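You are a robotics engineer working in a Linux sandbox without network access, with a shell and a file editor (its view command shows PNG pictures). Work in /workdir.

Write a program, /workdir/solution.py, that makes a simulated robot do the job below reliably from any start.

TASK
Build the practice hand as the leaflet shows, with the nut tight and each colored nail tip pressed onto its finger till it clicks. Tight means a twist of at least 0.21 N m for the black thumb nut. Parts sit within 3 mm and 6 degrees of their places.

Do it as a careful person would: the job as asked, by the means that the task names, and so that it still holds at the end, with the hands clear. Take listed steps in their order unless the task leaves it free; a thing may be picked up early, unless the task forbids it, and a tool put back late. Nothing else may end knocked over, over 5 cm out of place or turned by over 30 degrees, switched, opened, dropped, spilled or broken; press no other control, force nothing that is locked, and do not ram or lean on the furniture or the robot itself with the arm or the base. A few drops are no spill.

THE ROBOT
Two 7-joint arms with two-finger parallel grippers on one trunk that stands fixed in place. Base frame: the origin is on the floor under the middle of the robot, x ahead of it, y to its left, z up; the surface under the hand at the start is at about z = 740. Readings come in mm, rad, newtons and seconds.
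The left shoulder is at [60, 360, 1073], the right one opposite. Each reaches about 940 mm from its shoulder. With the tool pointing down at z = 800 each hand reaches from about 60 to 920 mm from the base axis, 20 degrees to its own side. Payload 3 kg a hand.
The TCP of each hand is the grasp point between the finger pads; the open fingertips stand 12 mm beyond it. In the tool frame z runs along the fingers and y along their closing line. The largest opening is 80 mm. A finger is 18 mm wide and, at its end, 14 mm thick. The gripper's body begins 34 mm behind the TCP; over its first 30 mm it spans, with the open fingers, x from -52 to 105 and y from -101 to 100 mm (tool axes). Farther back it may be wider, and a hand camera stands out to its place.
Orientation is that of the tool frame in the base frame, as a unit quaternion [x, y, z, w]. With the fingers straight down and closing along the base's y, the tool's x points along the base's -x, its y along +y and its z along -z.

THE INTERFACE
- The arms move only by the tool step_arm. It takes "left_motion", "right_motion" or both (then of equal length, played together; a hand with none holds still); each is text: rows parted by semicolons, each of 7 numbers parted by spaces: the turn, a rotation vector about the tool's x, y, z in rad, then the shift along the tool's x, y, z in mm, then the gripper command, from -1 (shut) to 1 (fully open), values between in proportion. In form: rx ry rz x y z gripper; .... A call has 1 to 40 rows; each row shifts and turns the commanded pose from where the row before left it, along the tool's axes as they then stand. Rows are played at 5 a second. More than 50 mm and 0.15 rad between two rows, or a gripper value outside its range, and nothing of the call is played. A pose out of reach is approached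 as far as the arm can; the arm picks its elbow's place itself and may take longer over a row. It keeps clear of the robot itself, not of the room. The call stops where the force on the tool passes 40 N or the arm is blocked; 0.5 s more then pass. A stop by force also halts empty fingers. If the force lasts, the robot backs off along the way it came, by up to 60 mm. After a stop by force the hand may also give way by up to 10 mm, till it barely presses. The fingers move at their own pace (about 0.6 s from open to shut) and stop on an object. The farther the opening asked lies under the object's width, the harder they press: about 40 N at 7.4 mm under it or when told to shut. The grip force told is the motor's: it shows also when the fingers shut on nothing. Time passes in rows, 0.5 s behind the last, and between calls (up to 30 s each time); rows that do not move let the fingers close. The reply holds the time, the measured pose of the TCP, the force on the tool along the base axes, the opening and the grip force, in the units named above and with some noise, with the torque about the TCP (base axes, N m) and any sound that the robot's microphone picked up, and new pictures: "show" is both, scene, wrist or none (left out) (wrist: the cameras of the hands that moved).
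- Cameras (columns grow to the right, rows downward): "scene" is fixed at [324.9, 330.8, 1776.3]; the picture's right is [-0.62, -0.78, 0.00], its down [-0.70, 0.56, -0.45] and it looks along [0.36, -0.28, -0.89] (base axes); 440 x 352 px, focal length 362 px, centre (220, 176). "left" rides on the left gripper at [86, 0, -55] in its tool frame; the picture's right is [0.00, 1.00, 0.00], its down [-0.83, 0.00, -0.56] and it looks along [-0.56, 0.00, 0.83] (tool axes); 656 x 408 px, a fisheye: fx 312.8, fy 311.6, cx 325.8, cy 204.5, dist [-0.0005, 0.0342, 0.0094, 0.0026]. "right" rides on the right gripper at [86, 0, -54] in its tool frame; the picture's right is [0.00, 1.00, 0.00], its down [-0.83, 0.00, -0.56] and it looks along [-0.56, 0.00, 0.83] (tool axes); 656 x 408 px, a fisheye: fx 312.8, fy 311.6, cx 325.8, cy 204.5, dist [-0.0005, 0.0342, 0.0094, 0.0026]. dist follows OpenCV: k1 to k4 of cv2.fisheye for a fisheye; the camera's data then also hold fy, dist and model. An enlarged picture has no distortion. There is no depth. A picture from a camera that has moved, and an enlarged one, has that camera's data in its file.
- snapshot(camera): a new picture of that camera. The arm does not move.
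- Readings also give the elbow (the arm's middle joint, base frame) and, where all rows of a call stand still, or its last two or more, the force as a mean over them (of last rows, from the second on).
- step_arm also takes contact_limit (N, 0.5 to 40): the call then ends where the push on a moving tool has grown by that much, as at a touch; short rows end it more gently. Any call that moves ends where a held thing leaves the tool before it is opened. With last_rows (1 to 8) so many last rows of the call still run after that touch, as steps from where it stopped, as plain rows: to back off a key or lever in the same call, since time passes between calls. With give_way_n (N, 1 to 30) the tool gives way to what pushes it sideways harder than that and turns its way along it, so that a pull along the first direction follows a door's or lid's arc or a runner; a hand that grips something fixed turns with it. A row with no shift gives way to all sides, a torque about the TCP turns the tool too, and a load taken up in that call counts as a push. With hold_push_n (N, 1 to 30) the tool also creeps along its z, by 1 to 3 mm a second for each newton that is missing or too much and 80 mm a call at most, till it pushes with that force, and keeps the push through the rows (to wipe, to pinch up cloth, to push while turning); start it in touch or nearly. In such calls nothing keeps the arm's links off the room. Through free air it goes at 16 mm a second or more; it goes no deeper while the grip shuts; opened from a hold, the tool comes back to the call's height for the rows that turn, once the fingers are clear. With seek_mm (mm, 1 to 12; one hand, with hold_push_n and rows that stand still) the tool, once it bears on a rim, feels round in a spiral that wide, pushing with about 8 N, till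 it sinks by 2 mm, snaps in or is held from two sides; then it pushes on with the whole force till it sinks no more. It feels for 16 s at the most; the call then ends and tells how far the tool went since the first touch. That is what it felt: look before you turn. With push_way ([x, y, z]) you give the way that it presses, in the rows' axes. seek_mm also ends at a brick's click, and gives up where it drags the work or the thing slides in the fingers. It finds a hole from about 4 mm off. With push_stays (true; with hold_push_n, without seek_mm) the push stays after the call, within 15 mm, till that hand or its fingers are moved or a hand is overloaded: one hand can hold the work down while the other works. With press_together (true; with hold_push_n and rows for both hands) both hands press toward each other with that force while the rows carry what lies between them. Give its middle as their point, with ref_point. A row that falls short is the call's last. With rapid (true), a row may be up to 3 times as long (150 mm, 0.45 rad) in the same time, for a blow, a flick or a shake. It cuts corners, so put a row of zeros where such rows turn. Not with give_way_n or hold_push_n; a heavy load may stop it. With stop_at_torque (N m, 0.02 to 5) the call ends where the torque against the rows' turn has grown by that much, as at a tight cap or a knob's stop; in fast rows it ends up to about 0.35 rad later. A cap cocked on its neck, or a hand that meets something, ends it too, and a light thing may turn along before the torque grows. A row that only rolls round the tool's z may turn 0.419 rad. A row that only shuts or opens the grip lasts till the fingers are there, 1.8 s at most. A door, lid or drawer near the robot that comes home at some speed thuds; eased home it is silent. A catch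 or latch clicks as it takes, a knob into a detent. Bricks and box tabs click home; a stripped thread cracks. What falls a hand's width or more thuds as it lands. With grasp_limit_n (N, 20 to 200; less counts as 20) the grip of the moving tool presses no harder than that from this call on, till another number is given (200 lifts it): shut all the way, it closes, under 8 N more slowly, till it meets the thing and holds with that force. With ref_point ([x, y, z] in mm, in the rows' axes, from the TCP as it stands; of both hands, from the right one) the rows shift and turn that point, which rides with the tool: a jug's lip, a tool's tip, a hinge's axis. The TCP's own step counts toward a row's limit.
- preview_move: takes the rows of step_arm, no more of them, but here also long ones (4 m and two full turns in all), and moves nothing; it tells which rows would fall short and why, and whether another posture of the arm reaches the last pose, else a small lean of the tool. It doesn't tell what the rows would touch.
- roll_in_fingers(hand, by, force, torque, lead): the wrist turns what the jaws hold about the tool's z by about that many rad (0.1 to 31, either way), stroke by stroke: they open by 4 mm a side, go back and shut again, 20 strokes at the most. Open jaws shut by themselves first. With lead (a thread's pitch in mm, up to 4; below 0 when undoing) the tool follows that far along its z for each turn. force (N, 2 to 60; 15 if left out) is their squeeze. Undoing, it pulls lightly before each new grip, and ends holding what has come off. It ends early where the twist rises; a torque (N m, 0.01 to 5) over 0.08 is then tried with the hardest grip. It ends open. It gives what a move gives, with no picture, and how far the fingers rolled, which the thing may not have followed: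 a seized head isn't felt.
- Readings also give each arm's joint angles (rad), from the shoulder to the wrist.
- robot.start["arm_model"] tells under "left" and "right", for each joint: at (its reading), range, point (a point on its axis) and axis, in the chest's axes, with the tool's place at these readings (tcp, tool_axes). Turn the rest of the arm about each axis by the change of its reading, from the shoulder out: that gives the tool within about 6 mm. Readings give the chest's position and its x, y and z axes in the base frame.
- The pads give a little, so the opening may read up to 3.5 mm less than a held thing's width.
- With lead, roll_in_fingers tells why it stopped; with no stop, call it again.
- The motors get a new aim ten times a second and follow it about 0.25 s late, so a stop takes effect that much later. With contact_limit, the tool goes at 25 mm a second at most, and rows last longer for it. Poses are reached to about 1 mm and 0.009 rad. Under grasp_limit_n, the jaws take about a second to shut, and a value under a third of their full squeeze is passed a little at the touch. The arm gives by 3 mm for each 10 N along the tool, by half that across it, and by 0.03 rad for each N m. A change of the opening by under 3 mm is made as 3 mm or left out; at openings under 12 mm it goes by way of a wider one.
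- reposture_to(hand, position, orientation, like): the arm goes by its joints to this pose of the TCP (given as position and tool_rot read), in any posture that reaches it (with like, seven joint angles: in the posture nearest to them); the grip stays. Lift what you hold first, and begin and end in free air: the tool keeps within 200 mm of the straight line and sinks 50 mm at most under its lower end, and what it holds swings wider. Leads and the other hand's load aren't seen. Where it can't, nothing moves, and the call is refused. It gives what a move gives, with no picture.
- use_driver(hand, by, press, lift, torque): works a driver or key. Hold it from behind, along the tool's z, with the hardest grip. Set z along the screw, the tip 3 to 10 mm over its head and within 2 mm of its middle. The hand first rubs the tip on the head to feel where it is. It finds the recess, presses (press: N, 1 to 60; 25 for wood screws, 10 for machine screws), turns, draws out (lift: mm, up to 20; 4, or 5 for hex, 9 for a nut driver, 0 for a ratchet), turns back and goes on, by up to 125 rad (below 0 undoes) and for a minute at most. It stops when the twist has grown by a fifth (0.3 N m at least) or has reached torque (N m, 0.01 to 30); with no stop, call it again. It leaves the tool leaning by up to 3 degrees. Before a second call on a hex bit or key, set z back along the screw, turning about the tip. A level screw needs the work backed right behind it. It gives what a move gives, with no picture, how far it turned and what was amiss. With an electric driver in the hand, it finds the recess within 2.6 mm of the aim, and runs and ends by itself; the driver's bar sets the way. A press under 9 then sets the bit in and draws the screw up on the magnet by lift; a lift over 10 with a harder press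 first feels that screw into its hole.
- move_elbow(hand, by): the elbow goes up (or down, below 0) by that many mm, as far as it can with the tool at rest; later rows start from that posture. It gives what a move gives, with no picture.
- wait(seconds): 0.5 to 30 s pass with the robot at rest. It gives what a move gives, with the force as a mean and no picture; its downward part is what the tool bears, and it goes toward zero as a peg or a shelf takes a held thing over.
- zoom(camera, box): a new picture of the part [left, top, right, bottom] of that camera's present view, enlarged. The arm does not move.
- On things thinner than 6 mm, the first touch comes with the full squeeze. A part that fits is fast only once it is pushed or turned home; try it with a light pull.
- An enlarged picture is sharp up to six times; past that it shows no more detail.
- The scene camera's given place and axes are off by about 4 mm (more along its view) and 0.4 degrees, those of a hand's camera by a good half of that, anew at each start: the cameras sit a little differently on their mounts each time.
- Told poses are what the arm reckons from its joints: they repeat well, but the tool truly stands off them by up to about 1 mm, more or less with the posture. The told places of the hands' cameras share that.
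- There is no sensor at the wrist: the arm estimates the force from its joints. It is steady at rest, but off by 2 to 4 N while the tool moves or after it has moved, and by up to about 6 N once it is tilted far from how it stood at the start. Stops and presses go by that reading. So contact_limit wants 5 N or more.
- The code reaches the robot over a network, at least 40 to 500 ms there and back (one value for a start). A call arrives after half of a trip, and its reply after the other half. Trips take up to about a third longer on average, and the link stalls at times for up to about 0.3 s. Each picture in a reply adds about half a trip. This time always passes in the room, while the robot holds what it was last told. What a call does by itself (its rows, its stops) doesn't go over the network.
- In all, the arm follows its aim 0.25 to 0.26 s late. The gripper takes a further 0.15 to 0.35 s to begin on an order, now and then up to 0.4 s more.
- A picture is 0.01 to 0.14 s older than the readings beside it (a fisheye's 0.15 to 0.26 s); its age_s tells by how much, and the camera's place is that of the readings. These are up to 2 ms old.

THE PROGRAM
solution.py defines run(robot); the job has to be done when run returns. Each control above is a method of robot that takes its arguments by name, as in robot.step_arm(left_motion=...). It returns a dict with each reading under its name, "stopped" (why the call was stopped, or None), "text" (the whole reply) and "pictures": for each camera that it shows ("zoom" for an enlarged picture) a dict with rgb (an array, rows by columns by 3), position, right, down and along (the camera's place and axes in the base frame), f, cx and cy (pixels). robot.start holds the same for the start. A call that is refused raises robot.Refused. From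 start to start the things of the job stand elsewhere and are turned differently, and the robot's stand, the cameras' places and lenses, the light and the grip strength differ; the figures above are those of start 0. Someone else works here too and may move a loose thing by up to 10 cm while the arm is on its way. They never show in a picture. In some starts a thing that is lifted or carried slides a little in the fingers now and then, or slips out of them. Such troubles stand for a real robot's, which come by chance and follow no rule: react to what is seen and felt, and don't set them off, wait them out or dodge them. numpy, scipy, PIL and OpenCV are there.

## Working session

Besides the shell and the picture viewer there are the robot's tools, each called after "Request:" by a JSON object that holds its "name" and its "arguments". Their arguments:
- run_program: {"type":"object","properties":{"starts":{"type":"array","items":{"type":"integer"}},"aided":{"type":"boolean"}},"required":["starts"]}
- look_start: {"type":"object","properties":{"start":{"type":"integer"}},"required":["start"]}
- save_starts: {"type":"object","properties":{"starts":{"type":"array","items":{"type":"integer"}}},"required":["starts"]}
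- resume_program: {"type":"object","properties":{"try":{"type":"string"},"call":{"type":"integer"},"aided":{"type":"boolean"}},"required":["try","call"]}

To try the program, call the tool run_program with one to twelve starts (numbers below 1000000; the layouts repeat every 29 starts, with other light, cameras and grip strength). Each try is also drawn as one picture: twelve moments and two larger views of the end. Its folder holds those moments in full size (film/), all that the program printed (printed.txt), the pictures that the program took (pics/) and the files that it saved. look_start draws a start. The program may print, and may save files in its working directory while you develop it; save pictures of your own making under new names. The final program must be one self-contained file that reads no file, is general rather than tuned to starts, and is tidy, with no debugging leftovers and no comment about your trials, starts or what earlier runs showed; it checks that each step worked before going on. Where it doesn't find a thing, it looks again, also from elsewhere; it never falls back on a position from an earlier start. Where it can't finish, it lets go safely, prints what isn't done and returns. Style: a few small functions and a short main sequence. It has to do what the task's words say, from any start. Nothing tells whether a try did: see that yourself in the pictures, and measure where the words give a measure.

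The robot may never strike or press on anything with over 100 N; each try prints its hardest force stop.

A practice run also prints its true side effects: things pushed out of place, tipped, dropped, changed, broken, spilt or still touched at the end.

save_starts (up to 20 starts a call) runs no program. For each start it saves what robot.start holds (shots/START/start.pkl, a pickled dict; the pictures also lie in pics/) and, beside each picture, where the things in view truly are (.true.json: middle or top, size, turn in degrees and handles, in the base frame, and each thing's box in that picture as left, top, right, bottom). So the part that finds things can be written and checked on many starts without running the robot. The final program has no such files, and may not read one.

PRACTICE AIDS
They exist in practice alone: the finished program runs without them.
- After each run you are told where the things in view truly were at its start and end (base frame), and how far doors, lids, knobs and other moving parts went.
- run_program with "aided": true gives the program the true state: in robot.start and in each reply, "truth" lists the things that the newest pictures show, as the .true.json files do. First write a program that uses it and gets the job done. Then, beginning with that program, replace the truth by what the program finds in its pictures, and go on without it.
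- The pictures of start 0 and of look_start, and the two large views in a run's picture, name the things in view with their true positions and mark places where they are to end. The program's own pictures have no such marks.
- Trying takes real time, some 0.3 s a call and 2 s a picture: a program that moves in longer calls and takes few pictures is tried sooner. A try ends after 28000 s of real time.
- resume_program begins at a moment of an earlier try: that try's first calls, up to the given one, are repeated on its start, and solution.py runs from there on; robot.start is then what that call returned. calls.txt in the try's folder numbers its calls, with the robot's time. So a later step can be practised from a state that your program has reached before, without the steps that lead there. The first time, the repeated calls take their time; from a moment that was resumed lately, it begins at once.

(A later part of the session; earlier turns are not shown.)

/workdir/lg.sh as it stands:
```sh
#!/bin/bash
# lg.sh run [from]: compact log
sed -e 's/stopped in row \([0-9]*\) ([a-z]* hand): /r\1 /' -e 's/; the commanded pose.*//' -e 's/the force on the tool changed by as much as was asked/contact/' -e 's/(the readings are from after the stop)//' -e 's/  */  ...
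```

Request:
{"name": "run_program", "arguments": {"starts": [100,101,102,103,104,105,106,107,108,109], "aided": true}}

```text
start 100: the program ran to its end; ended at 1021 s after 405 calls; force stops 0; side effects: none; picture: runs/037_start100/film.png
truly, at the start (base frame, mm): practice hand palm middle [585.0, 270.0, 749.0], turned -177.0 degrees; practice hand cover middle [714.0, 516.0, 746.0], turned -12.0 degrees; practice thumb middle [623.0, -233.0, 749.0], turned -6.0 degrees; practice index finger middle [725.0, -136.0, 749.0], turned -157.0 degrees; practice middle finger middle [742.0, -237.0, 749.0], turned -89.0 degrees; practice ring finger middle [640.0, -127.0, 749.0], turned -156.0 degrees; practice little finger middle [722.0, -331.0, 749.0], turned 164.0 degrees; black thumb nut middle [495.0, 319.0, 748.0], turned -57.0 degrees; teal nail tip middle [839.0, 272.0, 762.0], turned -104.0 degrees; red nail tip middle [873.0, 402.0, 762.0], turned -104.0 degrees; pink nail tip middle [850.0, 315.0, 762.0], turned -104.0 degrees; purple nail tip middle [828.0, 228.0, 762.0], turned -104.0 degrees; orange nail tip middle [862.0, 359.0, 762.0], turned -104.0 degrees; leaflet middle [922.0, -41.0, 873.0], turned -93.0 degrees
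truly, at the end (base frame, mm): practice hand palm middle [695.0, 60.0, 771.0], turned -91.0 degrees; practice hand cover middle [695.0, 59.0, 786.0], turned -90.0 degrees; practice thumb middle [673.0, 117.0, 775.0], turned -147.0 degrees; practice index finger middle [624.0, 103.0, 775.0], turned -111.0 degrees; practice middle finger middle [617.0, 74.0, 775.0], turned -95.0 degrees; practice ring finger middle [620.0, 45.0, 775.0], turned -79.0 degrees; practice little finger middle [630.0, 17.0, 775.0], turned -61.0 degrees; black thumb nut middle [691.0, 60.0, 801.0], turned -103.0 degrees; teal nail tip middle [656.0, 149.0, 782.0], turned -147.0 degrees; red nail tip middle [582.0, 117.0, 782.0], turned -111.0 degrees; pink nail tip middle [570.0, 78.0, 782.0], turned -95.0 degrees; purple nail tip middle [576.0, 37.0, 782.0], turned -79.0 degrees; orange nail tip middle [595.0, 2.0, 782.0], turned -63.0 degrees
red: it slipped out of the jaws; looking for it again
purple: it slipped out of the jaws; looking for it again
pink: it slipped out of the jaws; looking for it again

start 101: the program ran to its end; ended at 1081 s after 475 calls; force stops 1, the hardest at 40 N; side effects: none; picture: runs/037_start101/film.png
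truly, at the start (base frame, mm): practice hand palm middle [607.0, 259.0, 749.0], turned 14.0 degrees; practice hand cover middle [438.0, 384.0, 746.0], turned 132.0 degrees; practice thumb middle [473.0, -66.0, 749.0], turned 177.0 degrees; practice index finger middle [661.0, -283.0, 749.0], turned -173.0 degrees; practice middle finger middle [647.0, -105.0, 749.0], turned -65.0 degrees; practice ring finger middle [571.0, -396.0, 749.0], turned 153.0 degrees; practice little finger middle [799.0, -179.0, 749.0], turned 29.0 degrees; black thumb nut middle [806.0, 158.0, 748.0], turned 168.0 degrees; teal nail tip middle [734.0, 291.0, 762.0], turned -99.0 degrees; red nail tip middle [756.0, 424.0, 762.0], turned -99.0 degrees; pink nail tip middle [741.0, 335.0, 762.0], turned -99.0 degrees; purple nail tip middle [727.0, 247.0, 762.0], turned -99.0 degrees; orange nail tip middle [748.0, 380.0, 762.0], turned -99.0 degrees; nail tip holder middle [743.0, 335.0, 751.0], turned -99.0 degrees
truly, at the end (base frame, mm): practice hand palm middle [695.0, 60.0, 771.0], turned -90.0 degrees; practice hand cover middle [695.0, 60.0, 786.0], turned -91.0 degrees; practice thumb middle [673.0, 117.0, 775.0], turned -147.0 degrees; practice index finger middle [624.0, 103.0, 775.0], turned -112.0 degrees; practice middle finger middle [616.0, 73.0, 775.0], turned -95.0 degrees; practice ring finger middle [620.0, 44.0, 775.0], turned -79.0 degrees; practice little finger middle [630.0, 17.0, 775.0], turned -62.0 degrees; black thumb nut middle [691.0, 60.0, 801.0], turned 166.0 degrees; teal nail tip middle [656.0, 149.0, 782.0], turned -146.0 degrees; red nail tip middle [582.0, 117.0, 782.0], turned -112.0 degrees; pink nail tip middle [570.0, 78.0, 782.0], turned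 -96.0 degrees; purple nail tip middle [576.0, 37.0, 782.0], turned -80.0 degrees; orange nail tip middle [596.0, 2.0, 782.0], turned -62.0 degrees
red: it slipped out of the jaws; looking for it again
teal: it slipped out of the jaws; looking for it again
orange: it does not go in; looking for it again
purple: it slipped out of the jaws; looking for it again
pink: it slipped out of the jaws; looking for it again
pink: it slipped out of the jaws; looking for it again

start 102: the program ran to its end; ended at 1213 s after 505 calls; force stops 0; side effects: none; picture: runs/037_start102/film.png
truly, at the start (base frame, mm): practice hand palm middle [529.0, 161.0, 749.0], turned 7.0 degrees; practice hand cover middle [576.0, 350.0, 746.0], turned 90.0 degrees; practice thumb middle [778.0, -86.0, 749.0], turned 17.0 degrees; practice index finger middle [774.0, -297.0, 749.0], turned -15.0 degrees; practice middle finger middle [636.0, -402.0, 749.0], turned 32.0 degrees; practice ring finger middle [525.0, -153.0, 749.0], turned -139.0 degrees; practice little finger middle [764.0, -528.0, 749.0], turned -79.0 degrees; black thumb nut middle [891.0, 254.0, 748.0], turned -96.0 degrees; teal nail tip middle [764.0, 169.0, 762.0], turned -89.0 degrees; red nail tip middle [762.0, 304.0, 762.0], turned -89.0 degrees; pink nail tip middle [763.0, 214.0, 762.0], turned -89.0 degrees; purple nail tip middle [765.0, 124.0, 762.0], turned -89.0 degrees; orange nail tip middle [763.0, 259.0, 762.0], turned -89.0 degrees; nail tip holder middle [765.0, 214.0, 751.0], turned -89.0 degrees; leaflet middle [919.0, -96.0, 873.0], turned -89.0 degrees
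truly, at the end (base frame, mm): practice hand palm middle [694.0, -40.0, 771.0], turned -90.0 degrees; practice hand cover middle [695.0, -41.0, 786.0], turned -90.0 degrees; practice thumb middle [673.0, 17.0, 775.0], turned -148.0 degrees; practice index finger middle [622.0, 3.0, 775.0], turned -113.0 degrees; practice middle finger middle [615.0, -27.0, 775.0], turned -96.0 degrees; practice ring finger middle [619.0, -56.0, 775.0], turned -80.0 degrees; practice little finger middle [629.0, -83.0, 775.0], turned -64.0 degrees; black thumb nut middle [691.0, -40.0, 801.0], turned -140.0 degrees; teal nail tip middle [656.0, 49.0, 782.0], turned -148.0 degrees; red nail tip middle [581.0, 17.0, 782.0], turned -113.0 degrees; pink nail tip middle [569.0, -22.0, 782.0], turned -96.0 degrees; purple nail tip middle [575.0, -63.0, 782.0], turned -80.0 degrees; orange nail tip middle [594.0, -97.0, 782.0], turned -65.0 degrees
thumb: it has been moved; looking for it again
orange: it slipped out of the jaws; looking for it again
pink: it slipped out of the jaws; looking for it again

start 103: the program ran to its end; ended at 1041 s after 427 calls; force stops 0; side effects: none; picture: runs/037_start103/film.png
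truly, at the start (base frame, mm): practice hand palm middle [502.0, 129.0, 749.0], turned -22.0 degrees; practice hand cover middle [669.0, 288.0, 746.0], turned -144.0 degrees; practice thumb middle [838.0, -124.0, 749.0], turned 167.0 degrees; practice index finger middle [517.0, -260.0, 749.0], turned -66.0 degrees; practice middle finger middle [728.0, -432.0, 749.0], turned 84.0 degrees; practice ring finger middle [752.0, -276.0, 749.0], turned 73.0 degrees; practice little finger middle [507.0, -52.0, 749.0], turned -4.0 degrees; black thumb nut middle [454.0, 285.0, 748.0], turned -8.0 degrees; teal nail tip middle [818.0, 158.0, 762.0], turned -82.0 degrees; red nail tip middle [798.0, 292.0, 762.0], turned -82.0 degrees; pink nail tip middle [811.0, 203.0, 762.0], turned -82.0 degrees; purple nail tip middle [824.0, 114.0, 762.0], turned -82.0 degrees; orange nail tip middle [805.0, 247.0, 762.0], turned -82.0 degrees; nail tip holder middle [813.0, 203.0, 751.0], turned -82.0 degrees
truly, at the end (base frame, mm): practice hand palm middle [695.0, -40.0, 771.0], turned -90.0 degrees; practice hand cover middle [695.0, -40.0, 786.0], turned -91.0 degrees; practice thumb middle [673.0, 17.0, 775.0], turned -148.0 degrees; practice index finger middle [623.0, 3.0, 775.0], turned -112.0 degrees; practice middle finger middle [616.0, -27.0, 775.0], turned -96.0 degrees; practice ring finger middle [620.0, -55.0, 775.0], turned -80.0 degrees; practice little finger middle [630.0, -83.0, 775.0], turned -63.0 degrees; black thumb nut middle [691.0, -40.0, 801.0], turned -67.0 degrees; teal nail tip middle [657.0, 49.0, 782.0], turned -148.0 degrees; red nail tip middle [582.0, 17.0, 782.0], turned -113.0 degrees; pink nail tip middle [570.0, -21.0, 782.0], turned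 -97.0 degrees; purple nail tip middle [576.0, -62.0, 782.0], turned -81.0 degrees; orange nail tip middle [595.0, -97.0, 782.0], turned -64.0 degrees
purple: it slipped out of the jaws; looking for it again

start 104: the program ran to its end; ended at 1209 s after 536 calls; force stops 2, the hardest at 40 N; side effects: none; picture: runs/037_start104/film.png
truly, at the start (base frame, mm): practice hand palm middle [540.0, 233.0, 749.0], turned -141.0 degrees; practice hand cover middle [629.0, 399.0, 746.0], turned -139.0 degrees; practice thumb middle [626.0, -144.0, 749.0], turned -144.0 degrees; practice index finger middle [644.0, -347.0, 749.0], turned -126.0 degrees; practice middle finger middle [781.0, -312.0, 749.0], turned -12.0 degrees; practice ring finger middle [501.0, -261.0, 749.0], turned -169.0 degrees; practice little finger middle [431.0, -80.0, 749.0], turned 116.0 degrees; black thumb nut middle [819.0, 413.0, 748.0], turned 165.0 degrees; teal nail tip middle [762.0, 189.0, 762.0], turned -93.0 degrees; red nail tip middle [768.0, 324.0, 762.0], turned -93.0 degrees; pink nail tip middle [764.0, 234.0, 762.0], turned -93.0 degrees; purple nail tip middle [760.0, 144.0, 762.0], turned -93.0 degrees; orange nail tip middle [766.0, 279.0, 762.0], turned -93.0 degrees; nail tip holder middle [766.0, 234.0, 751.0], turned -93.0 degrees
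truly, at the end (base frame, mm): practice hand palm middle [645.0, 9.0, 771.0], turned -89.0 degrees; practice hand cover middle [644.0, 9.0, 786.0], turned -90.0 degrees; practice thumb middle [623.0, 66.0, 775.0], turned -148.0 degrees; practice index finger middle [573.0, 52.0, 775.0], turned -113.0 degrees; practice middle finger middle [566.0, 23.0, 775.0], turned -97.0 degrees; practice ring finger middle [570.0, -6.0, 775.0], turned -82.0 degrees; practice little finger middle [580.0, -34.0, 775.0], turned -64.0 degrees; black thumb nut middle [641.0, 10.0, 801.0], turned 114.0 degrees; teal nail tip middle [606.0, 98.0, 782.0], turned -147.0 degrees; red nail tip middle [532.0, 67.0, 782.0], turned -113.0 degrees; pink nail tip middle [519.0, 28.0, 782.0], turned -98.0 degrees; purple nail tip middle [526.0, -12.0, 782.0], turned -82.0 degrees; orange nail tip middle [545.0, -47.0, 782.0], turned -67.0 degrees
teal: it slipped out of the jaws; looking for it again
teal: it does not go in; looking for it again
purple: it slipped out of the jaws; looking for it again
pink: it slipped out of the jaws; looking for it again
pink: the jaws did not get it; looking for it again

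start 105: the program ran to its end; ended at 1105 s after 444 calls; force stops 1, the hardest at 40 N; side effects: none; picture: runs/037_start105/film.png
truly, at the start (base frame, mm): practice hand palm middle [771.0, 621.0, 749.0], turned -86.0 degrees; practice hand cover middle [601.0, 359.0, 746.0], turned -123.0 degrees; practice thumb middle [548.0, -41.0, 749.0], turned 156.0 degrees; practice index finger middle [746.0, -219.0, 749.0], turned -37.0 degrees; practice middle finger middle [540.0, -327.0, 749.0], turned 36.0 degrees; practice ring finger middle [713.0, -58.0, 749.0], turned 108.0 degrees; practice little finger middle [433.0, 20.0, 749.0], turned -105.0 degrees; black thumb nut middle [876.0, 520.0, 748.0], turned -64.0 degrees; teal nail tip middle [834.0, 221.0, 762.0], turned -77.0 degrees; red nail tip middle [804.0, 353.0, 762.0], turned -77.0 degrees; pink nail tip middle [824.0, 265.0, 762.0], turned -77.0 degrees; purple nail tip middle [844.0, 177.0, 762.0], turned -77.0 degrees; orange nail tip middle [814.0, 309.0, 762.0], turned -77.0 degrees
truly, at the end (base frame, mm): practice hand palm middle [695.0, 110.0, 771.0], turned -90.0 degrees; practice hand cover middle [695.0, 109.0, 786.0], turned -90.0 degrees; practice thumb middle [672.0, 167.0, 775.0], turned -148.0 degrees; practice index finger middle [623.0, 153.0, 775.0], turned -112.0 degrees; practice middle finger middle [616.0, 123.0, 775.0], turned -96.0 degrees; practice ring finger middle [619.0, 94.0, 775.0], turned -79.0 degrees; practice little finger middle [629.0, 67.0, 775.0], turned -63.0 degrees; black thumb nut middle [691.0, 110.0, 801.0], turned -97.0 degrees; teal nail tip middle [655.0, 199.0, 782.0], turned -146.0 degrees; red nail tip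 middle [582.0, 168.0, 782.0], turned -112.0 degrees; pink nail tip middle [569.0, 128.0, 782.0], turned -96.0 degrees; purple nail tip middle [576.0, 87.0, 782.0], turned -80.0 degrees; orange nail tip middle [595.0, 52.0, 782.0], turned -64.0 degrees
little: it has been moved; looking for it again
red: it slipped out of the jaws; looking for it again

start 106: the program ran to its end; ended at 1185 s after 432 calls; force stops 0; side effects: none; picture: runs/037_start106/film.png
truly, at the start (base frame, mm): practice hand palm middle [471.0, 89.0, 749.0], turned -131.0 degrees; practice hand cover middle [794.0, 457.0, 746.0], turned 167.0 degrees; practice thumb middle [792.0, -291.0, 749.0], turned -28.0 degrees; practice index finger middle [724.0, -475.0, 749.0], turned -128.0 degrees; practice middle finger middle [461.0, -392.0, 749.0], turned 14.0 degrees; practice ring finger middle [632.0, -192.0, 749.0], turned 134.0 degrees; practice little finger middle [622.0, -290.0, 749.0], turned -149.0 degrees; black thumb nut middle [605.0, 301.0, 748.0], turned 112.0 degrees; teal nail tip middle [761.0, 160.0, 762.0], turned -94.0 degrees; red nail tip middle [769.0, 295.0, 762.0], turned -94.0 degrees; pink nail tip middle [764.0, 205.0, 762.0], turned -94.0 degrees; purple nail tip middle [758.0, 115.0, 762.0], turned -94.0 degrees; orange nail tip middle [766.0, 250.0, 762.0], turned -94.0 degrees; nail tip holder middle [765.0, 205.0, 751.0], turned -94.0 degrees
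truly, at the end (base frame, mm): practice hand palm middle [695.0, -40.0, 771.0], turned -90.0 degrees; practice hand cover middle [694.0, -40.0, 786.0], turned -91.0 degrees; practice thumb middle [673.0, 17.0, 775.0], turned -148.0 degrees; practice index finger middle [623.0, 2.0, 775.0], turned -112.0 degrees; practice middle finger middle [616.0, -26.0, 775.0], turned -96.0 degrees; practice ring finger middle [620.0, -55.0, 775.0], turned -81.0 degrees; practice little finger middle [630.0, -83.0, 775.0], turned -64.0 degrees; black thumb nut middle [691.0, -40.0, 801.0], turned 50.0 degrees; teal nail tip middle [656.0, 49.0, 782.0], turned -147.0 degrees; red nail tip middle [582.0, 17.0, 782.0], turned -112.0 degrees; pink nail tip middle [570.0, -21.0, 782.0], turned -96.0 degrees; purple nail tip middle [576.0, -61.0, 782.0], turned -82.0 degrees; orange nail tip middle [595.0, -96.0, 782.0], turned -65.0 degrees
nut: it has been moved; looking for it again
red: it slipped out of the jaws; looking for it again
teal: it slipped out of the jaws; looking for it again
pink: it slipped out of the jaws; looking for it again

start 107: the program ran to its end; ended at 1054 s after 422 calls; force stops 0; side effects: none; picture: runs/037_start107/film.png
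truly, at the start (base frame, mm): practice hand palm middle [706.0, 263.0, 749.0], turned -123.0 degrees; practice hand cover middle [853.0, 480.0, 746.0], turned -124.0 degrees; practice thumb middle [805.0, -164.0, 749.0], turned 120.0 degrees; practice index finger middle [634.0, -423.0, 749.0], turned -66.0 degrees; practice middle finger middle [890.0, -392.0, 749.0], turned -176.0 degrees; practice ring finger middle [630.0, -315.0, 749.0], turned -107.0 degrees; practice little finger middle [716.0, -228.0, 749.0], turned -85.0 degrees; black thumb nut middle [605.0, 493.0, 748.0], turned 53.0 degrees; teal nail tip middle [849.0, 233.0, 762.0], turned -82.0 degrees; red nail tip middle [829.0, 366.0, 762.0], turned -82.0 degrees; pink nail tip middle [842.0, 277.0, 762.0], turned -82.0 degrees; purple nail tip middle [855.0, 188.0, 762.0], turned -82.0 degrees; orange nail tip middle [836.0, 322.0, 762.0], turned -82.0 degrees; nail tip holder middle [844.0, 277.0, 751.0], turned -82.0 degrees
truly, at the end (base frame, mm): practice hand palm middle [744.0, 10.0, 771.0], turned -90.0 degrees; practice hand cover middle [745.0, 9.0, 786.0], turned -90.0 degrees; practice thumb middle [722.0, 66.0, 775.0], turned -147.0 degrees; practice index finger middle [672.0, 53.0, 775.0], turned -112.0 degrees; practice middle finger middle [665.0, 23.0, 775.0], turned -96.0 degrees; practice ring finger middle [669.0, -6.0, 775.0], turned -80.0 degrees; practice little finger middle [679.0, -33.0, 775.0], turned -63.0 degrees; black thumb nut middle [741.0, 10.0, 801.0], turned -7.0 degrees; teal nail tip middle [705.0, 98.0, 782.0], turned -146.0 degrees; red nail tip middle [631.0, 67.0, 782.0], turned -112.0 degrees; pink nail tip middle [619.0, 29.0, 782.0], turned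 -96.0 degrees; purple nail tip middle [625.0, -13.0, 782.0], turned -81.0 degrees; orange nail tip middle [644.0, -47.0, 782.0], turned -65.0 degrees
orange: it slipped out of the jaws; looking for it again

start 108: the program ran to its end; ended at 1120 s after 422 calls; force stops 0; side effects: none; picture: runs/037_start108/film.png
truly, at the start (base frame, mm): practice hand palm middle [543.0, 195.0, 749.0], turned 115.0 degrees; practice hand cover middle [598.0, 325.0, 746.0], turned 4.0 degrees; practice thumb middle [775.0, -412.0, 749.0], turned -127.0 degrees; practice index finger middle [475.0, -56.0, 749.0], turned -7.0 degrees; practice middle finger middle [654.0, -234.0, 749.0], turned 153.0 degrees; practice ring finger middle [767.0, -103.0, 749.0], turned 81.0 degrees; practice little finger middle [501.0, -231.0, 749.0], turned -63.0 degrees; black thumb nut middle [818.0, 274.0, 748.0], turned -138.0 degrees; teal nail tip middle [747.0, 224.0, 762.0], turned -87.0 degrees; red nail tip middle [741.0, 359.0, 762.0], turned -87.0 degrees; pink nail tip middle [745.0, 269.0, 762.0], turned -87.0 degrees; purple nail tip middle [750.0, 179.0, 762.0], turned -87.0 degrees; orange nail tip middle [743.0, 314.0, 762.0], turned -87.0 degrees
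truly, at the end (base frame, mm): practice hand palm middle [695.0, 10.0, 771.0], turned -89.0 degrees; practice hand cover middle [694.0, 10.0, 786.0], turned -90.0 degrees; practice thumb middle [673.0, 67.0, 775.0], turned -147.0 degrees; practice index finger middle [623.0, 53.0, 775.0], turned -112.0 degrees; practice middle finger middle [616.0, 23.0, 775.0], turned -96.0 degrees; practice ring finger middle [620.0, -6.0, 775.0], turned -81.0 degrees; practice little finger middle [630.0, -34.0, 775.0], turned -63.0 degrees; black thumb nut middle [691.0, 10.0, 801.0], turned 178.0 degrees; teal nail tip middle [656.0, 99.0, 782.0], turned -147.0 degrees; red nail tip middle [582.0, 67.0, 782.0], turned -113.0 degrees; pink nail tip middle [569.0, 28.0, 782.0], turned -96.0 degrees; purple nail tip middle [576.0, -12.0, 782.0], turned -81.0 degrees; orange nail tip middle [596.0, -48.0, 782.0], turned -64.0 degrees
teal: it slipped out of the jaws; looking for it again

start 109: the program ran to its end; ended at 1131 s after 461 calls; force stops 0; side effects: none; picture: runs/037_start109/film.png
truly, at the start (base frame, mm): practice hand palm middle [614.0, 251.0, 749.0], turned -160.0 degrees; practice hand cover middle [571.0, 391.0, 746.0], turned 75.0 degrees; practice thumb middle [844.0, -177.0, 749.0], turned -3.0 degrees; practice index finger middle [614.0, -288.0, 749.0], turned 148.0 degrees; practice middle finger middle [756.0, -125.0, 749.0], turned -135.0 degrees; practice ring finger middle [623.0, -82.0, 749.0], turned 46.0 degrees; practice little finger middle [623.0, -174.0, 749.0], turned 101.0 degrees; black thumb nut middle [695.0, 447.0, 748.0], turned 82.0 degrees; teal nail tip middle [783.0, 284.0, 762.0], turned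 -94.0 degrees; red nail tip middle [792.0, 419.0, 762.0], turned -94.0 degrees; pink nail tip middle [786.0, 329.0, 762.0], turned -94.0 degrees; purple nail tip middle [780.0, 239.0, 762.0], turned -94.0 degrees; orange nail tip middle [789.0, 374.0, 762.0], turned -94.0 degrees; nail tip holder middle [788.0, 329.0, 751.0], turned -94.0 degrees
truly, at the end (base frame, mm): practice hand palm middle [695.0, 60.0, 771.0], turned -90.0 degrees; practice hand cover middle [695.0, 60.0, 786.0], turned -91.0 degrees; practice thumb middle [673.0, 117.0, 775.0], turned -148.0 degrees; practice index finger middle [623.0, 103.0, 775.0], turned -112.0 degrees; practice middle finger middle [616.0, 74.0, 775.0], turned -96.0 degrees; practice ring finger middle [619.0, 44.0, 775.0], turned -80.0 degrees; practice little finger middle [630.0, 16.0, 775.0], turned -62.0 degrees; black thumb nut middle [691.0, 60.0, 801.0], turned 30.0 degrees; teal nail tip middle [656.0, 149.0, 782.0], turned -146.0 degrees; red nail tip middle [581.0, 116.0, 782.0], turned -111.0 degrees; pink nail tip middle [569.0, 78.0, 782.0], turned -96.0 degrees; purple nail tip middle [576.0, 37.0, 782.0], turned -80.0 degrees; orange nail tip middle [595.0, 2.0, 782.0], turned -62.0 degrees
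red: it slipped out of the jaws; looking for it again
teal: it slipped out of the jaws; looking for it again
orange: it slipped out of the jaws; looking for it again
pink: it slipped out of the jaws; looking for it again
pink: it slipped out of the jaws; looking for it again
```

```bash
cd /workdir; for s in 101 104 105; do echo "== $s"; ./lg.sh 037_start$s | grep -v best | grep -B9 -A4 -E "STOP r[0-9]+ .*(passed|40 N|force on the tool (pass|went|rose))" | cut -c1-210; done; grep -h -o "STOP stopped in row [0-9]* ([a-z]* hand): [a-z ]*" runs/037_*/log.txt | sed 's/row [0-9]* ([a-z]* hand)//' | sort | uniq -c
```

```text
== 101
[438] fit v124 middle moved [-0.84 0.13 -0.09 0. -0.01 0.15] at [644.32 71.4 766.72 -0.23 -0.61 -6.28] sup 0.89
[439] fit v125 middle moved [ 0.09 -0.16 -0. -0. 0. -0.06] at [644.39 71.23 766.72 -0.23 -0.61 -6.34] sup 0.93
[439] measure pink slid [-0.37 0.02 0.45 -0.12 0.98 0. ] sup 0.99
[439] TRUTH pink mine-true [-2.96 0.38 0.56] yaw -0.6 tilt 1 true [571.0, 80.0, 808.0] -96.0 [804.0, 812.0]
[441] left cl9 t 1018.0 [568.6, 79.9, 801.0] F [-1.6, 1.8, 1.6] w 13.2 STOP None {}
[442] circled [ 0.72 0.1 1.3 -0.13 -0.1 0.17] [-3.2, 1.6, -0.6]
[443] left cl7 t 1026.5 [568.8, 79.7, 795.8] F [-3.9, 1.9, 3.2] w 13.2 STOP None {}
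[443] lower pink 1.4 left [ 0.67 0.01 1.1 -0.13 -0.1 0.17] held [ 0.82 -0. -17.05 -0.12 15.98 -0.01]
[444] left {'hold_push_n': 13} t 1029.0 [568.3, 79.4, 794.3] F [-8.8, 3.3, 10.1] w 13.2 STOP None {}
[445] left {'hold_push_n': 18} t 1031.0 [567.7, 78.2, 798.5] F [-5.5, 1.8, 4.2] w 0.0 STOP r8 the force on the tool passed its limit at 40 N 
[445] LOST pink it slipped out of the jaws
[450] socket 1.01
[450] colour 0.76
[452] gap 12.0 [ 0.63 2.51 -0.28]
== 104
[301] fit v83 thumb moved [-0.44 0.27 -0.06 -0. -0.01 -0.01] at [634.48 53.13 767.08 0.34 0.06 -57.92] sup 0.96
[301] measure teal slid [ 0.35 -0.07 0.21 -0.03 -1.52 -0.17] sup 0.97
[301] TRUTH teal mine-true [-0.05 -0.57 -1.09] yaw -0.1 tilt 5 true [606.0, 100.0, 811.0] -148.0 [806.0, 815.0]
[303] left cl9 t 775.9 [606.5, 96.7, 800.0] F [-1.4, 2.1, 1.6] w 13.8 STOP None {}
[304] circled [-0.22 -0.01 2.29 -0.13 -0.34 -0.16] [-1.6, 1.5, 0.5]
[305] left cl7 t 784.5 [607.1, 96.7, 794.7] F [-1.1, 1.3, 6.4] w 13.8 STOP None {}
[305] lower teal 1.4 left [-0.21 -0.01 2.09 -0.02 -0.54 -0.16] held [ 3.14 -0.09 -12.76 -0.03 -1.52 -0.17]
[306] left {'hold_push_n': 13} t 787.1 [607.4, 96.6, 794.7] F [-2.9, 2.3, 12.6] w 13.8 STOP None {}
[307] left {'hold_push_n': 18} t 789.6 [608.3, 96.4, 793.4] F [-0.9, 0.2, 12.3] w 13.6 STOP None {}
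[308] left {'hold_push_n': 22} t 790.7 [608.4, 96.4, 793.3] F [-1.9, 0.2, 0.5] w 13.4 STOP r3 the force on the tool passed its limit at 40 N 
[309] fit v84 stand moved [ 0.14 0.32 -0.75 -0. -0. 0.05] at [641.25 9.74 762.07 0.02 -0.11 0.02] sup 0.91
[309] fit v84 thumb moved [ 0.86 -0.29 0.31 0. -0.01 0.63] at [634.8 52.56 766.64 0.34 0.05 -57.23] sup 0.87
[310] fit v85 thumb moved [-0.69 -0.21 -0.05 0. -0.01 -0.21] at [634.25 53.02 766.59 0.33 0.04 -57.44] sup 1.00
[310] measure teal slid [-0.1 0.09 0.12 0.03 2.83 -0.01] sup 0.92
--
[358] fit v98 little moved [-0.56 -0.78 -0.06 0. -0. 0.03] at [595.33 -23.17 766.78 -0.16 -0.21 26.42] sup 0.91
[359] fit v99 little moved [-0.39 -0.04 -0.03 0. -0.01 -0.02] at [595. -23.38 766.75 -0.16 -0.21 26.4 ] sup 0.98
[359] measure orange slid [-0.09 -0.09 0.16 0.09 1.04 0.17] sup 1.00
[359] TRUTH orange mine-true [-1.45 -0.99 0.22] yaw -0.3 tilt 1 true [547.0, -48.0, 811.0] -63.0 [807.0, 814.0]
[361] left cl9 t 883.0 [547.3, -47.5, 798.7] F [0.6, -0.3, 2.7] w 14.1 STOP None {}
[362] circled [ 0.71 -1.13 1.62 -0.19 0.15 -0.1 ] [-0.8, 1.9, 3.2]
[363] left cl7 t 891.6 [547.9, -47.7, 792.6] F [-1.3, 1.8, 6.9] w 14.1 STOP None {}
[363] lower orange 1.4 left [ 0.52 -1.04 1.12 -0.3 0.17 -0.1 ] held [ 2.6 -0.08 -12.42 0.09 1.04 0.17]
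[364] left {'hold_push_n': 13} t 894.2 [548.6, -48.6, 792.1] F [-2.5, 1.8, 12.1] w 13.9 STOP None {}
[365] left {'hold_push_n': 18} t 896.6 [548.4, -49.0, 791.4] F [-1.9, 1.0, 4.0] w 14.1 STOP r10 the force on the tool passed its limit at 40 N 
[366] fit v100 stand moved [ 0.75 0.78 -0.66 -0. -0. 0.35] at [641.76 10.8 761.24 0.03 -0.12 0.45] sup 0.00
[366] fit v100 little moved [ 0.14 -0.4 -0.01 0. 0. 1.92] at [595.31 -23.68 766.75 -0.16 -0.21 28.32] sup 0.00
[367] fit v101 little moved [0.23 0.01 0.02 0. 0. 0.01] at [595.5 -23.56 766.76 -0.16 -0.21 28.33] sup 1.00
[367] measure orange slid [0.03 0.04 0.12 0.04 0.15 0.11] sup 1.00
== 105
[375] fit v105 little moved [-1.54 0.95 -0.06 0. -0. 1.11] at [644.69 77.54 767.89 -0.3 -0.6 27.92] sup 0.94
[376] fit v106 little moved [-0.01 0. -0.01 0. -0. 0.08] at [644.68 77.54 767.88 -0.3 -0.6 28.01] sup 0.98
[376] measure orange slid [-0.16 0.07 0.27 -0.12 0.61 -0.31] sup 1.00
[376] TRUTH orange mine-true [-0.92 -0.91 1.43] yaw 0.3 tilt 1 true [596.0, 53.0, 809.0] -64.0 [805.0, 813.0]
[378] left cl9 t 965.3 [597.6, 52.8, 799.3] F [0.7, 0.2, 1.9] w 14.4 STOP None {}
[379] circled [ 0.7 -0.3 1.86 -0.02 -0.23 0.16] [1.2, 0.8, 2.4]
[380] left cl7 t 974.1 [598.4, 52.3, 792.7] F [0.4, 1.0, 4.7] w 14.0 STOP None {}
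[380] lower orange 1.4 left [ 0.49 -0.65 0.76 -0.02 -0.23 0.16] held [ 2.25 0.05 -12.04 -0.12 0.61 -0.31]
[381] left {'hold_push_n': 13} t 976.8 [599.0, 51.7, 792.4] F [-2.2, 1.9, 13.0] w 14.0 STOP None {}
[382] left {'hold_push_n': 18} t 979.0 [598.2, 51.5, 791.9] F [1.5, 0.4, 2.8] w 14.4 STOP r8 the force on the tool passed its limit at 40 N 
[383] fit v107 stand moved [ 0.74 0.45 0.06 -0. -0. 0.21] at [692.53 110.31 762.53 0.02 -0.13 0.22] sup 0.00
[383] fit v107 little moved [-0.15 -0.03 -0.05 -0. 0. 1.26] at [644.56 77.44 767.83 -0.3 -0.6 29.27] sup 1.00
[384] fit v108 little moved [ 0.01 -0.01 -0.01 0. -0. 0.02] at [644.58 77.43 767.82 -0.3 -0.6 29.29] sup 1.00
[384] measure orange slid [-0.07 -0.06 0.14 -0.05 0.79 -0.11] sup 1.00
     81 STOP stopped in : the force on the tool changed by as much as was asked
      4 STOP stopped in : the force on the tool passed its limit at 
```

```bash
cd /workdir; for d in runs/037_*; do grep -H -E "lower (palm|cover|nut)" $d/log.txt | sed 's/held.*//' ; done | sed 's/runs\///; s/\/log.txt//' | cut -c1-150; for d in runs/037_*; do echo $d; grep -E "INJECT|LOST|DRAG|TRANSFER|HAND" $d/log.txt | cut -c1-130; done
```

```text
037_start100:[35] lower palm 1.4 left [-0.36  0.69  0.06 -0.36 -0.12 -0.43] 
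037_start100:[176] lower cover 1.4 left [-0.91  0.6   0.56  0.14 -0.11 -0.03] 
037_start100:[198] lower nut 1.4 left [ 0.36  0.12  6.83 -0.36 -0.05  0.03] 
037_start101:[52] lower palm 1.4 left [ 0.41  0.51 -0.41 -0.28 -0.06 -0.32] 
037_start101:[187] lower cover 1.4 left [-0.31  0.49  0.24 -0.11 -0.1  -0.44] 
037_start101:[209] lower nut 1.4 left [ 0.1  -0.55  8.02 -0.18  0.35 -0.08] 
037_start102:[71] lower palm 1.4 left [-0.21 -0.19  2.25  0.44  0.07 -0.36] 
037_start102:[245] lower cover 1.4 left [-0.62  0.17  1.78  0.23 -0.17 -0.01] 
037_start102:[255] lower cover 1.9 left [-0.49  0.69  1.16  0.01 -0.18  0.37] 
037_start102:[292] lower nut 1.4 left [ 0.05  0.36  7.31 -0.14  0.01 -0.06] 
037_start103:[58] lower palm 1.4 left [ 0.11 -0.24  0.27  0.06 -0.07 -0.19] 
037_start103:[209] lower cover 1.4 left [-0.68  0.72  0.73 -0.08  0.37 -0.41] 
037_start103:[232] lower nut 1.4 left [-0.44  0.04  7.55 -0.03  0.27 -0.17] 
037_start104:[35] lower palm 1.4 left [ 0.29 -0.21  0.04  0.22  0.22  0.18] 
037_start104:[191] lower cover 1.4 left [-0.03  0.03  1.16 -0.03  0.   -0.26] 
037_start104:[214] lower nut 1.4 left [-0.14  0.46  7.3   0.08  0.1  -0.18] 
037_start105:[38] lower palm 1.4 left [ 0.12  0.19  0.1  -0.3   0.07  0.25] 
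037_start105:[221] lower cover 1.4 left [-0.75  0.22  0.79  0.04  0.22  0.25] 
037_start105:[258] lower nut 1.4 left [-0.17 -0.24  7.25 -0.04 -0.11  0.05] 
037_start106:[35] lower palm 1.4 left [-0.99 -0.14  0.74 -0.19 -0.02  0.12] 
037_start106:[176] lower cover 1.4 left [-1.13  0.38  1.09  0.11 -0.01 -0.19] 
037_start106:[211] lower nut 1.4 left [-0.07  0.23  7.25  0.01  0.16  0.27] 
037_start107:[50] lower palm 1.4 left [-0.5   0.46 -0.4   0.18  0.06 -0.24] 
037_start107:[229] lower cover 1.4 left [-1.17  0.73  1.19 -0.09 -0.24  0.1 ] 
037_start107:[251] lower nut 1.4 left [ 0.22  0.14  6.95 -0.21  0.06  0.21] 
037_start108:[51] lower palm 1.4 left [-0.48  0.84 -0.05 -0.02 -0.04 -0.07] 
037_start108:[195] lower cover 1.4 left [-0.62 -0.02  0.96  0.08  0.01 -0.02] 
037_start108:[218] lower nut 1.4 left [0.22 0.53 7.48 0.08 0.1  0.34] 
037_start109:[51] lower palm 1.4 left [-0.17  0.25  0.3   0.07 -0.23  0.03] 
037_start109:[183] lower cover 1.4 left [-0.46  0.19  1.07  0.02  0.24 -0.19] 
037_start109:[205] lower nut 1.4 left [ 0.35  0.24  7.34 -0.33  0.23 -0.26] 
runs/037_start100
[225] INJECT peg red
[227] LOST red it slipped out of the jaws
[333] INJECT peg purple
[335] LOST purple it slipped out of the jaws
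[375] INJECT pink far 59 [519.08  87.23 802.26   0.04  -0.79  -6.08]
[376] LOST pink it slipped out of the jaws
runs/037_start101
[19] TRANSFER nut left roll 0 grip [ 0.  0. 15.  0.  0. 40.] there [ 0. -0.  2.  0.  0.  0.] open 45
[230] INJECT red far 61 [523.73 109.54 800.51   0.12  -0.23 -20.39]
[231] LOST red it slipped out of the jaws
[271] INJECT teal far 69 [660.97 216.63 787.31  -0.    -0.   -36.62]
[272] LOST teal it slipped out of the jaws
[330] LOST orange it does not go in
[379] INJECT purple far 59 [520.83  38.06 798.28  -0.46  -0.     7.11]
[380] LOST purple it slipped out of the jaws
[421] INJECT pink far 47 [532.16 104.25 799.4   -0.46  -0.57  -7.11]
[422] LOST pink it slipped out of the jaws
[445] LOST pink it slipped out of the jaws
runs/037_start102
[20] TRANSFER thumb right roll 0 grip [-43.17   0.53  13.93  -5.99   5.99  -0.31] there [-0.62 -0.16  4.94 -3.14 -0.   29.84] open
[25] LOST thumb it has been moved
[32] TRANSFER thumb right roll -56 grip [-30.    -3.57  12.56  43.95   0.     0.  ] there [-0.01 -1.04  4.89  0.   -0.    0.  ] op
[80] TRANSFER index right roll 0 grip [-57.7   0.   14.    0.    0.    0. ] there [-0.  0.  0. -0. -0. -0.] open 30
[145] TRANSFER little right roll 0 grip [-24.   0.  14.   0.   0.   0.] there [ 0. -0.  0.  0. -0.  0.] open 30
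[263] TRANSFER nut left roll 0 grip [  2.03  -0.74  14.66  25.06  -4.42 158.22] there [0.31 0.   0.95 0.   0.   0.  ] open 46
[368] INJECT orange far 31 [571.21 -84.84 803.22  -0.35  -0.92  24.6 ]
[369] LOST orange it slipped out of the jaws
[377] DRAG orange left press 2 pose [563.1  -84.18 785.94   0.     0.     0.  ] way [-34.64 -20.     0.  ]
[390] TRANSFER orange left roll 0 grip [-3.   0.  12.5  0.   0.   0. ] there [ 0.  0.  2.  0.  0. 30.] open 37
[473] INJECT pink far 36 [537.56 -15.07 802.29   0.11  -0.46  -5.73]
[474] LOST pink it slipped out of the jaws
runs/037_start103
[20] TRANSFER thumb right roll 0 grip [-30.    -1.07  13.89   0.   -18.82 179.01] there [ 0.   -1.04  4.89  0.    0.   -0.  ] open
[179] TRANSFER cover left roll 0 grip [33.  0. 13.  0.  0.  0.] there [ 0. -0.  1. -0.  0. -0.] open 64
[330] INJECT purple far 63 [518.26 -61.27 801.39  -0.17   0.48   9.87]
[331] LOST purple it slipped out of the jaws
[339] HAND purple left
runs/037_start104
[160] TRANSFER cover left roll 0 grip [33.  0. 13.  0.  0.  0.] there [ 0. -0.  1. -0.  0. -0.] open 64
[264] INJECT teal far 46 [613.25 141.97 796.57   0.47  -0.   -46.52]
[265] LOST teal it slipped out of the jaws
[272] TRANSFER teal left roll 0 grip [-3.73  0.   12.46  0.   -6.    0.  ] there [  0.34   0.19   2.98  -1.57   0.   -14.92] open 
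[311] LOST teal it does not go in
[387] INJECT purple far 69 [461.84  -5.74 801.99  -0.11  -0.     8.26]
[388] LOST purple it slipped out of the jaws
[436] INJECT pink far 29 [493.85  35.67 802.8   -0.34  -0.92  -6.54]
[437] LOST pink it slipped out of the jaws
[444] TRANSFER pink left roll 180 grip [  -3.73    0.     -4.81 -179.75   -0.      9.42] there [ 0.42 -0.52  1.97  4.7   0.   44.7
[452] LOST pink the jaws did not get it
[459] TRANSFER pink left roll 180 grip [  -4.81    0.     -4.61 -178.46   -0.     23.49] there [ 1.09 -0.47  3.85  3.88 -0.   14.4
[478] HAND pink left
runs/037_start105
[47] TRANSFER index right roll 0 grip [-28.   0.  14.   0.   0.   0.] there [ 0.  0.  0. -0. -0. -0.] open 32
[114] LOST little it has been moved
[192] TRANSFER cover left roll 0 grip [33.  0. 13.  0.  0.  0.] there [ 0.  0.  1. -0.  0. -0.] open 64
[229] TRANSFER nut left roll 0 grip [  0.31   1.78  14.76 -13.08 -10.98 -99.36] there [0.26 0.   0.97 0.   0.   0.  ] open 46
[284] INJECT peg red
[286] LOST red it slipped out of the jaws
runs/037_start106
[189] LOST nut it has been moved
[238] INJECT peg red
[240] LOST red it slipped out of the jaws
[291] INJECT peg teal
[293] LOST teal it slipped out of the jaws
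[394] INJECT pink far 49 [524.52 -14.04 804.05  -0.23  -0.23  -5.16]
[395] LOST pink it slipped out of the jaws
runs/037_start107
[19] TRANSFER palm left roll 0 grip [33.  0. 17.  0.  0.  0.] there [-0.  0.  0. -0. -0.  0.] open 62
[59] TRANSFER index right roll 0 grip [-28.   0.  14.   0.   0.   0.] there [-0. -0.  0. -0. -0. -0.] open 32
[163] TRANSFER middle right roll 0 grip [-70.    -1.07  13.89  12.     0.     0.  ] there [-0.    1.04  4.89 -0.   -0.   -0.  ] op
[200] TRANSFER cover left roll 0 grip [ 31.19   0.    12.76   0.   -15.     0.  ] there [ 0.52 -0.    1.93 -0.    0.    0.  ] open
[336] INJECT peg orange
[338] LOST orange it slipped out of the jaws
runs/037_start108
[20] TRANSFER ring right roll 0 grip [-64.   0.  14.   0.   0. 180.] there [ 0. -0.  0. -0.  0.  0.] open 29
[263] INJECT teal far 67 [663.78 163.7  787.93  -0.12  -0.12 -31.1 ]
[264] LOST teal it slipped out of the jaws
[271] DRAG teal left press 2 pose [639.64 147.21 759.79   0.     0.   -30.  ] way [-10.35  38.64   0.  ]
[282] HAND teal left
runs/037_start109
[19] TRANSFER palm left roll 0 grip [33.  0. 17.  0.  0.  0.] there [0. 0. 0. 0. 0. 0.] open 62
[225] INJECT red far 18 [566.95 109.6  804.84  -0.69  -0.12 -20.04]
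[226] LOST red it slipped out of the jaws
[273] INJECT peg teal
[275] LOST teal it slipped out of the jaws
[320] INJECT orange far 61 [539.03  14.41 799.18   0.12  -1.27  23.18]
[321] LOST orange it slipped out of the jaws
[328] DRAG orange left press 2 pose [531.89  11.45 759.78   0.     0.     0.  ] way [-40.   0.   0.]
[402] INJECT pink far 45 [530.5   83.61 800.71  -0.11  -0.34  -5.04]
[403] LOST pink it slipped out of the jaws
[424] INJECT peg pink
[426] LOST pink it slipped out of the jaws
```

```bash
cd /workdir; ./lg.sh 037_start104 | grep -v best | awk -F'[][]' '$2>=299 && $2<=345' | cut -c1-200; grep -A3 -E "^\[(306|307|308|311|365)\]" runs/037_start104/texts.txt | cut -c1-900
```

```text
[300] fit v82 stand moved [-0.1 -0.18 0.71 0. -0.01 -0.05] at [641.11 9.42 762.81 0.02 -0.11 -0.03] sup 0.96
[300] fit v82 thumb moved [-0.72 -0.55 -0.11 -0. -0.01 -0.07] at [634.49 52.62 767.14 0.35 0.07 -57.91] sup 0.94
[301] fit v83 thumb moved [-0.44 0.27 -0.06 -0. -0.01 -0.01] at [634.48 53.13 767.08 0.34 0.06 -57.92] sup 0.96
[301] measure teal slid [ 0.35 -0.07 0.21 -0.03 -1.52 -0.17] sup 0.97
[301] TRUTH teal mine-true [-0.05 -0.57 -1.09] yaw -0.1 tilt 5 true [606.0, 100.0, 811.0] -148.0 [806.0, 815.0]
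[303] left cl9 t 775.9 [606.5, 96.7, 800.0] F [-1.4, 2.1, 1.6] w 13.8 STOP None {}
[304] circled [-0.22 -0.01 2.29 -0.13 -0.34 -0.16] [-1.6, 1.5, 0.5]
[305] left cl7 t 784.5 [607.1, 96.7, 794.7] F [-1.1, 1.3, 6.4] w 13.8 STOP None {}
[305] lower teal 1.4 left [-0.21 -0.01 2.09 -0.02 -0.54 -0.16] held [ 3.14 -0.09 -12.76 -0.03 -1.52 -0.17]
[306] left {'hold_push_n': 13} t 787.1 [607.4, 96.6, 794.7] F [-2.9, 2.3, 12.6] w 13.8 STOP None {}
[307] left {'hold_push_n': 18} t 789.6 [608.3, 96.4, 793.4] F [-0.9, 0.2, 12.3] w 13.6 STOP None {}
[308] left {'hold_push_n': 22} t 790.7 [608.4, 96.4, 793.3] F [-1.9, 0.2, 0.5] w 13.4 STOP r3 the force on the tool passed its limit at 40 N 
[309] fit v84 stand moved [ 0.14 0.32 -0.75 -0. -0. 0.05] at [641.25 9.74 762.07 0.02 -0.11 0.02] sup 0.91
[309] fit v84 thumb moved [ 0.86 -0.29 0.31 0. -0.01 0.63] at [634.8 52.56 766.64 0.34 0.05 -57.23] sup 0.87
[310] fit v85 thumb moved [-0.69 -0.21 -0.05 0. -0.01 -0.21] at [634.25 53.02 766.59 0.33 0.04 -57.44] sup 1.00
[310] measure teal slid [-0.1 0.09 0.12 0.03 2.83 -0.01] sup 0.92
[310] TRUTH teal mine-true [-0.53 -0.35 -1.45] yaw -0.2 tilt 2 true [607.0, 100.0, 786.0] -148.0 [782.0, 790.0]
[310] off [ 0.63 1.68 1.21 0.11 2.07 -0.78]
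[311] LOST teal it does not go in
[311] ASIDE teal [558.78 182.66 740.78 0. 0. -60. ] roll 0 drop 0.8
[313] left cl6 t 799.3 [557.0, 184.6, 752.4] F [-3.3, -0.1, 2.4] w 13.4 STOP r9 contact
[313] down -1.0982195118212985 gap -0.3
[320] socket 0.94
[320] colour 0.74
[322] gap -2.2 [0.08 0.43 0.18]
[322] EXAMINE teal [558.28 183.57 740. -0. 0. -59.68] sup 0.97 0.99 []
[322] TRUTH teal mine-true [ 0.01 1.16 -0.18] yaw 0.3 tilt 0 true [555.0, 188.0, 744.0] -150.0 [740.0, 747.0]
[324] fit v88 teal moved [ 0.25 -0.67 0.22 -0. 0. 0.27] at [557.82 183.02 740.22 -0. 0. -59.4 ] sup 1.00
[326] left cl9 t 822.7 [556.3, 185.8, 753.9] F [-1.2, -1.6, 0.9] w 29.4 STOP None {}
[327] fit v89 teal moved [-0.31 -0.05 0.25 -0. 0. -0.67] at [557.62 183.26 740.47 -0. 0. -60.08] sup 0.99
[327] TRUTH teal mine-true [-0.61 0.87 0.29] yaw -0.1 tilt 0 true [555.0, 188.0, 744.0] -150.0 [740.0, 747.0]
[331] fit v90 stand moved [-0.1 -0.13 -0.21 0. -0. 0.02] at [641.15 9.61 761.85 0.03 -0.11 0.04] sup 0.97
[331] fit v90 thumb moved [ 0.57 0.14 -0.09 -0. -0.01 0.02] at [634.56 52.49 766.29 0.33 0.03 -57.41] sup 0.97
[332] fit v91 thumb moved [ 0.12 0.17 -0.01 -0. -0. -0.03] at [634.78 52.48 766.28 0.33 0.03 -57.43] sup 0.95
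[332] measure teal slid [-0.06 0.01 0.37 -0. 0.58 -0.1 ] sup 1.00
[332] TRUTH teal mine-true [-0.59 1.38 0.61] yaw -0.0 tilt 0 true [605.0, 98.0, 809.0] -148.0 [805.0, 813.0]
[334] left cl9 t 832.3 [606.7, 94.9, 799.2] F [-1.9, -0.5, 1.5] w 13.9 STOP None {}
[335] circled [ 0.07 -0.14 2.4 -0.2 0.05 0.21] [-2.5, -0.5, 1.4]
[336] left cl7 t 840.6 [607.3, 95.5, 793.0] F [-3.2, -0.1, 6.2] w 13.9 STOP None {}
[336] lower teal 1.9 left [ 0.36 0.14 1. -0.14 -0.05 0.21] held [ 2.75 0.01 -13.09 -0. 0.58 -0.1 ]
[337] left {'hold_push_n': 13} t 843.2 [608.1, 95.6, 793.0] F [-5.6, 1.9, 12.6] w 13.9 STOP None {}
[338] left {'hold_push_n': 18} t 845.8 [607.7, 96.0, 791.9] F [-7.4, 4.1, 17.6] w 13.9 STOP None {'heard': 'snap'}
[339] fit v92 stand moved [-0.11 0.09 0.16 -0. -0. -0.07] at [641.03 9.7 762.01 0.03 -0.11 -0.03] sup 0.96
[339] fit v92 thumb moved [0.57 0.04 0.06 0. 0. 0.1 ] at [635.05 52.12 766.49 0.33 0.03 -57.4 ] sup 0.00
[340] fit v93 thumb moved [-0. -0. 0. -0. -0. 0.] at [635.05 52.12 766.49 0.33 0.03 -57.4 ] sup 0.00
[340] measure teal slid [-0.19 -0.02 0.16 -0. 0.13 -0.07] sup 1.00
[340] TRUTH teal mine-true [-1.34 1.21 0.83] yaw -0.2 tilt 1 true [607.0, 98.0, 782.0] -147.0 [778.0, 786.0]
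[340] off [-0.48 0.69 -0.17 -0.08 0.02 0.16]
[340] TRUE teal lateral -0.3 base [ 0.5 -0.31 -0.03 0.15 0.22 0.63] [-7.4, 4.1, 17.6]
[344] fit v94 stand moved [ 0.19 0.04 -0.05 0. -0. 0.08] at [641.23 9.75 761.96 0.03 -0.12 0.05] sup 0.97
[344] fit v94 teal moved [-0.52 0.92 0.14 -0.07 0.86 1.16] at [609.41 93.93 779.25 0.7 0.84 -56.16] sup 0.91
[344] teal OFF [-0.52 0.92 0.14 -0.07 0.86 1.16] sup 0.91
[344] TRUTH teal mine-true [-0.17 1.25 1.19] yaw 0.8 tilt 0 true [606.0, 98.0, 782.0] -147.0 [779.0, 786.0]
[344] STATE teal
[344] ===== build_in orange
[306] step_arm {'left_motion': '0.00000 0.00000 0.00000 0.00000 0.00000 0.00000 -1.00000;0.0', 'hold_push_n': '13'} 
 time_s: 787.1
left_position: [607.4, 96.6, 794.7]
left_tool_rot: [0.485, 0.875, 0.007, -0.007]
--
[307] step_arm {'left_motion': '0.00000 0.00000 0.00000 0.00000 0.00000 0.00000 -1.00000;0.0', 'hold_push_n': '18'} 
 time_s: 789.6
left_position: [608.3, 96.4, 793.4]
left_tool_rot: [0.485, 0.875, 0.007, -0.004]
--
[308] step_arm {'left_motion': '0.00000 0.00000 0.00000 0.00000 0.00000 0.00000 -1.00000;0.0', 'hold_push_n': '22'} 
 time_s: 790.7
left_position: [608.4, 96.4, 793.3]
left_tool_rot: [0.485, 0.875, 0.006, -0.006]
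--
[311] step_arm {'left_motion': '-0.00000 0.00000 0.00000 0.05893 0.01690 -3.61397 -1.00000;0'} 
 time_s: 794.1
left_position: [608.5, 97.0, 817.7]
left_tool_rot: [0.485, 0.874, 0.007, -0.006]
--
[365] step_arm {'left_motion': '0.00000 0.00000 0.00000 0.00000 0.00000 0.00000 -1.00000;0.0', 'hold_push_n': '18'} 
 time_s: 896.6
left_position: [548.4, -49.0, 791.4]
left_tool_rot: [-0.226, 0.974, -0.004, 0.011]
```

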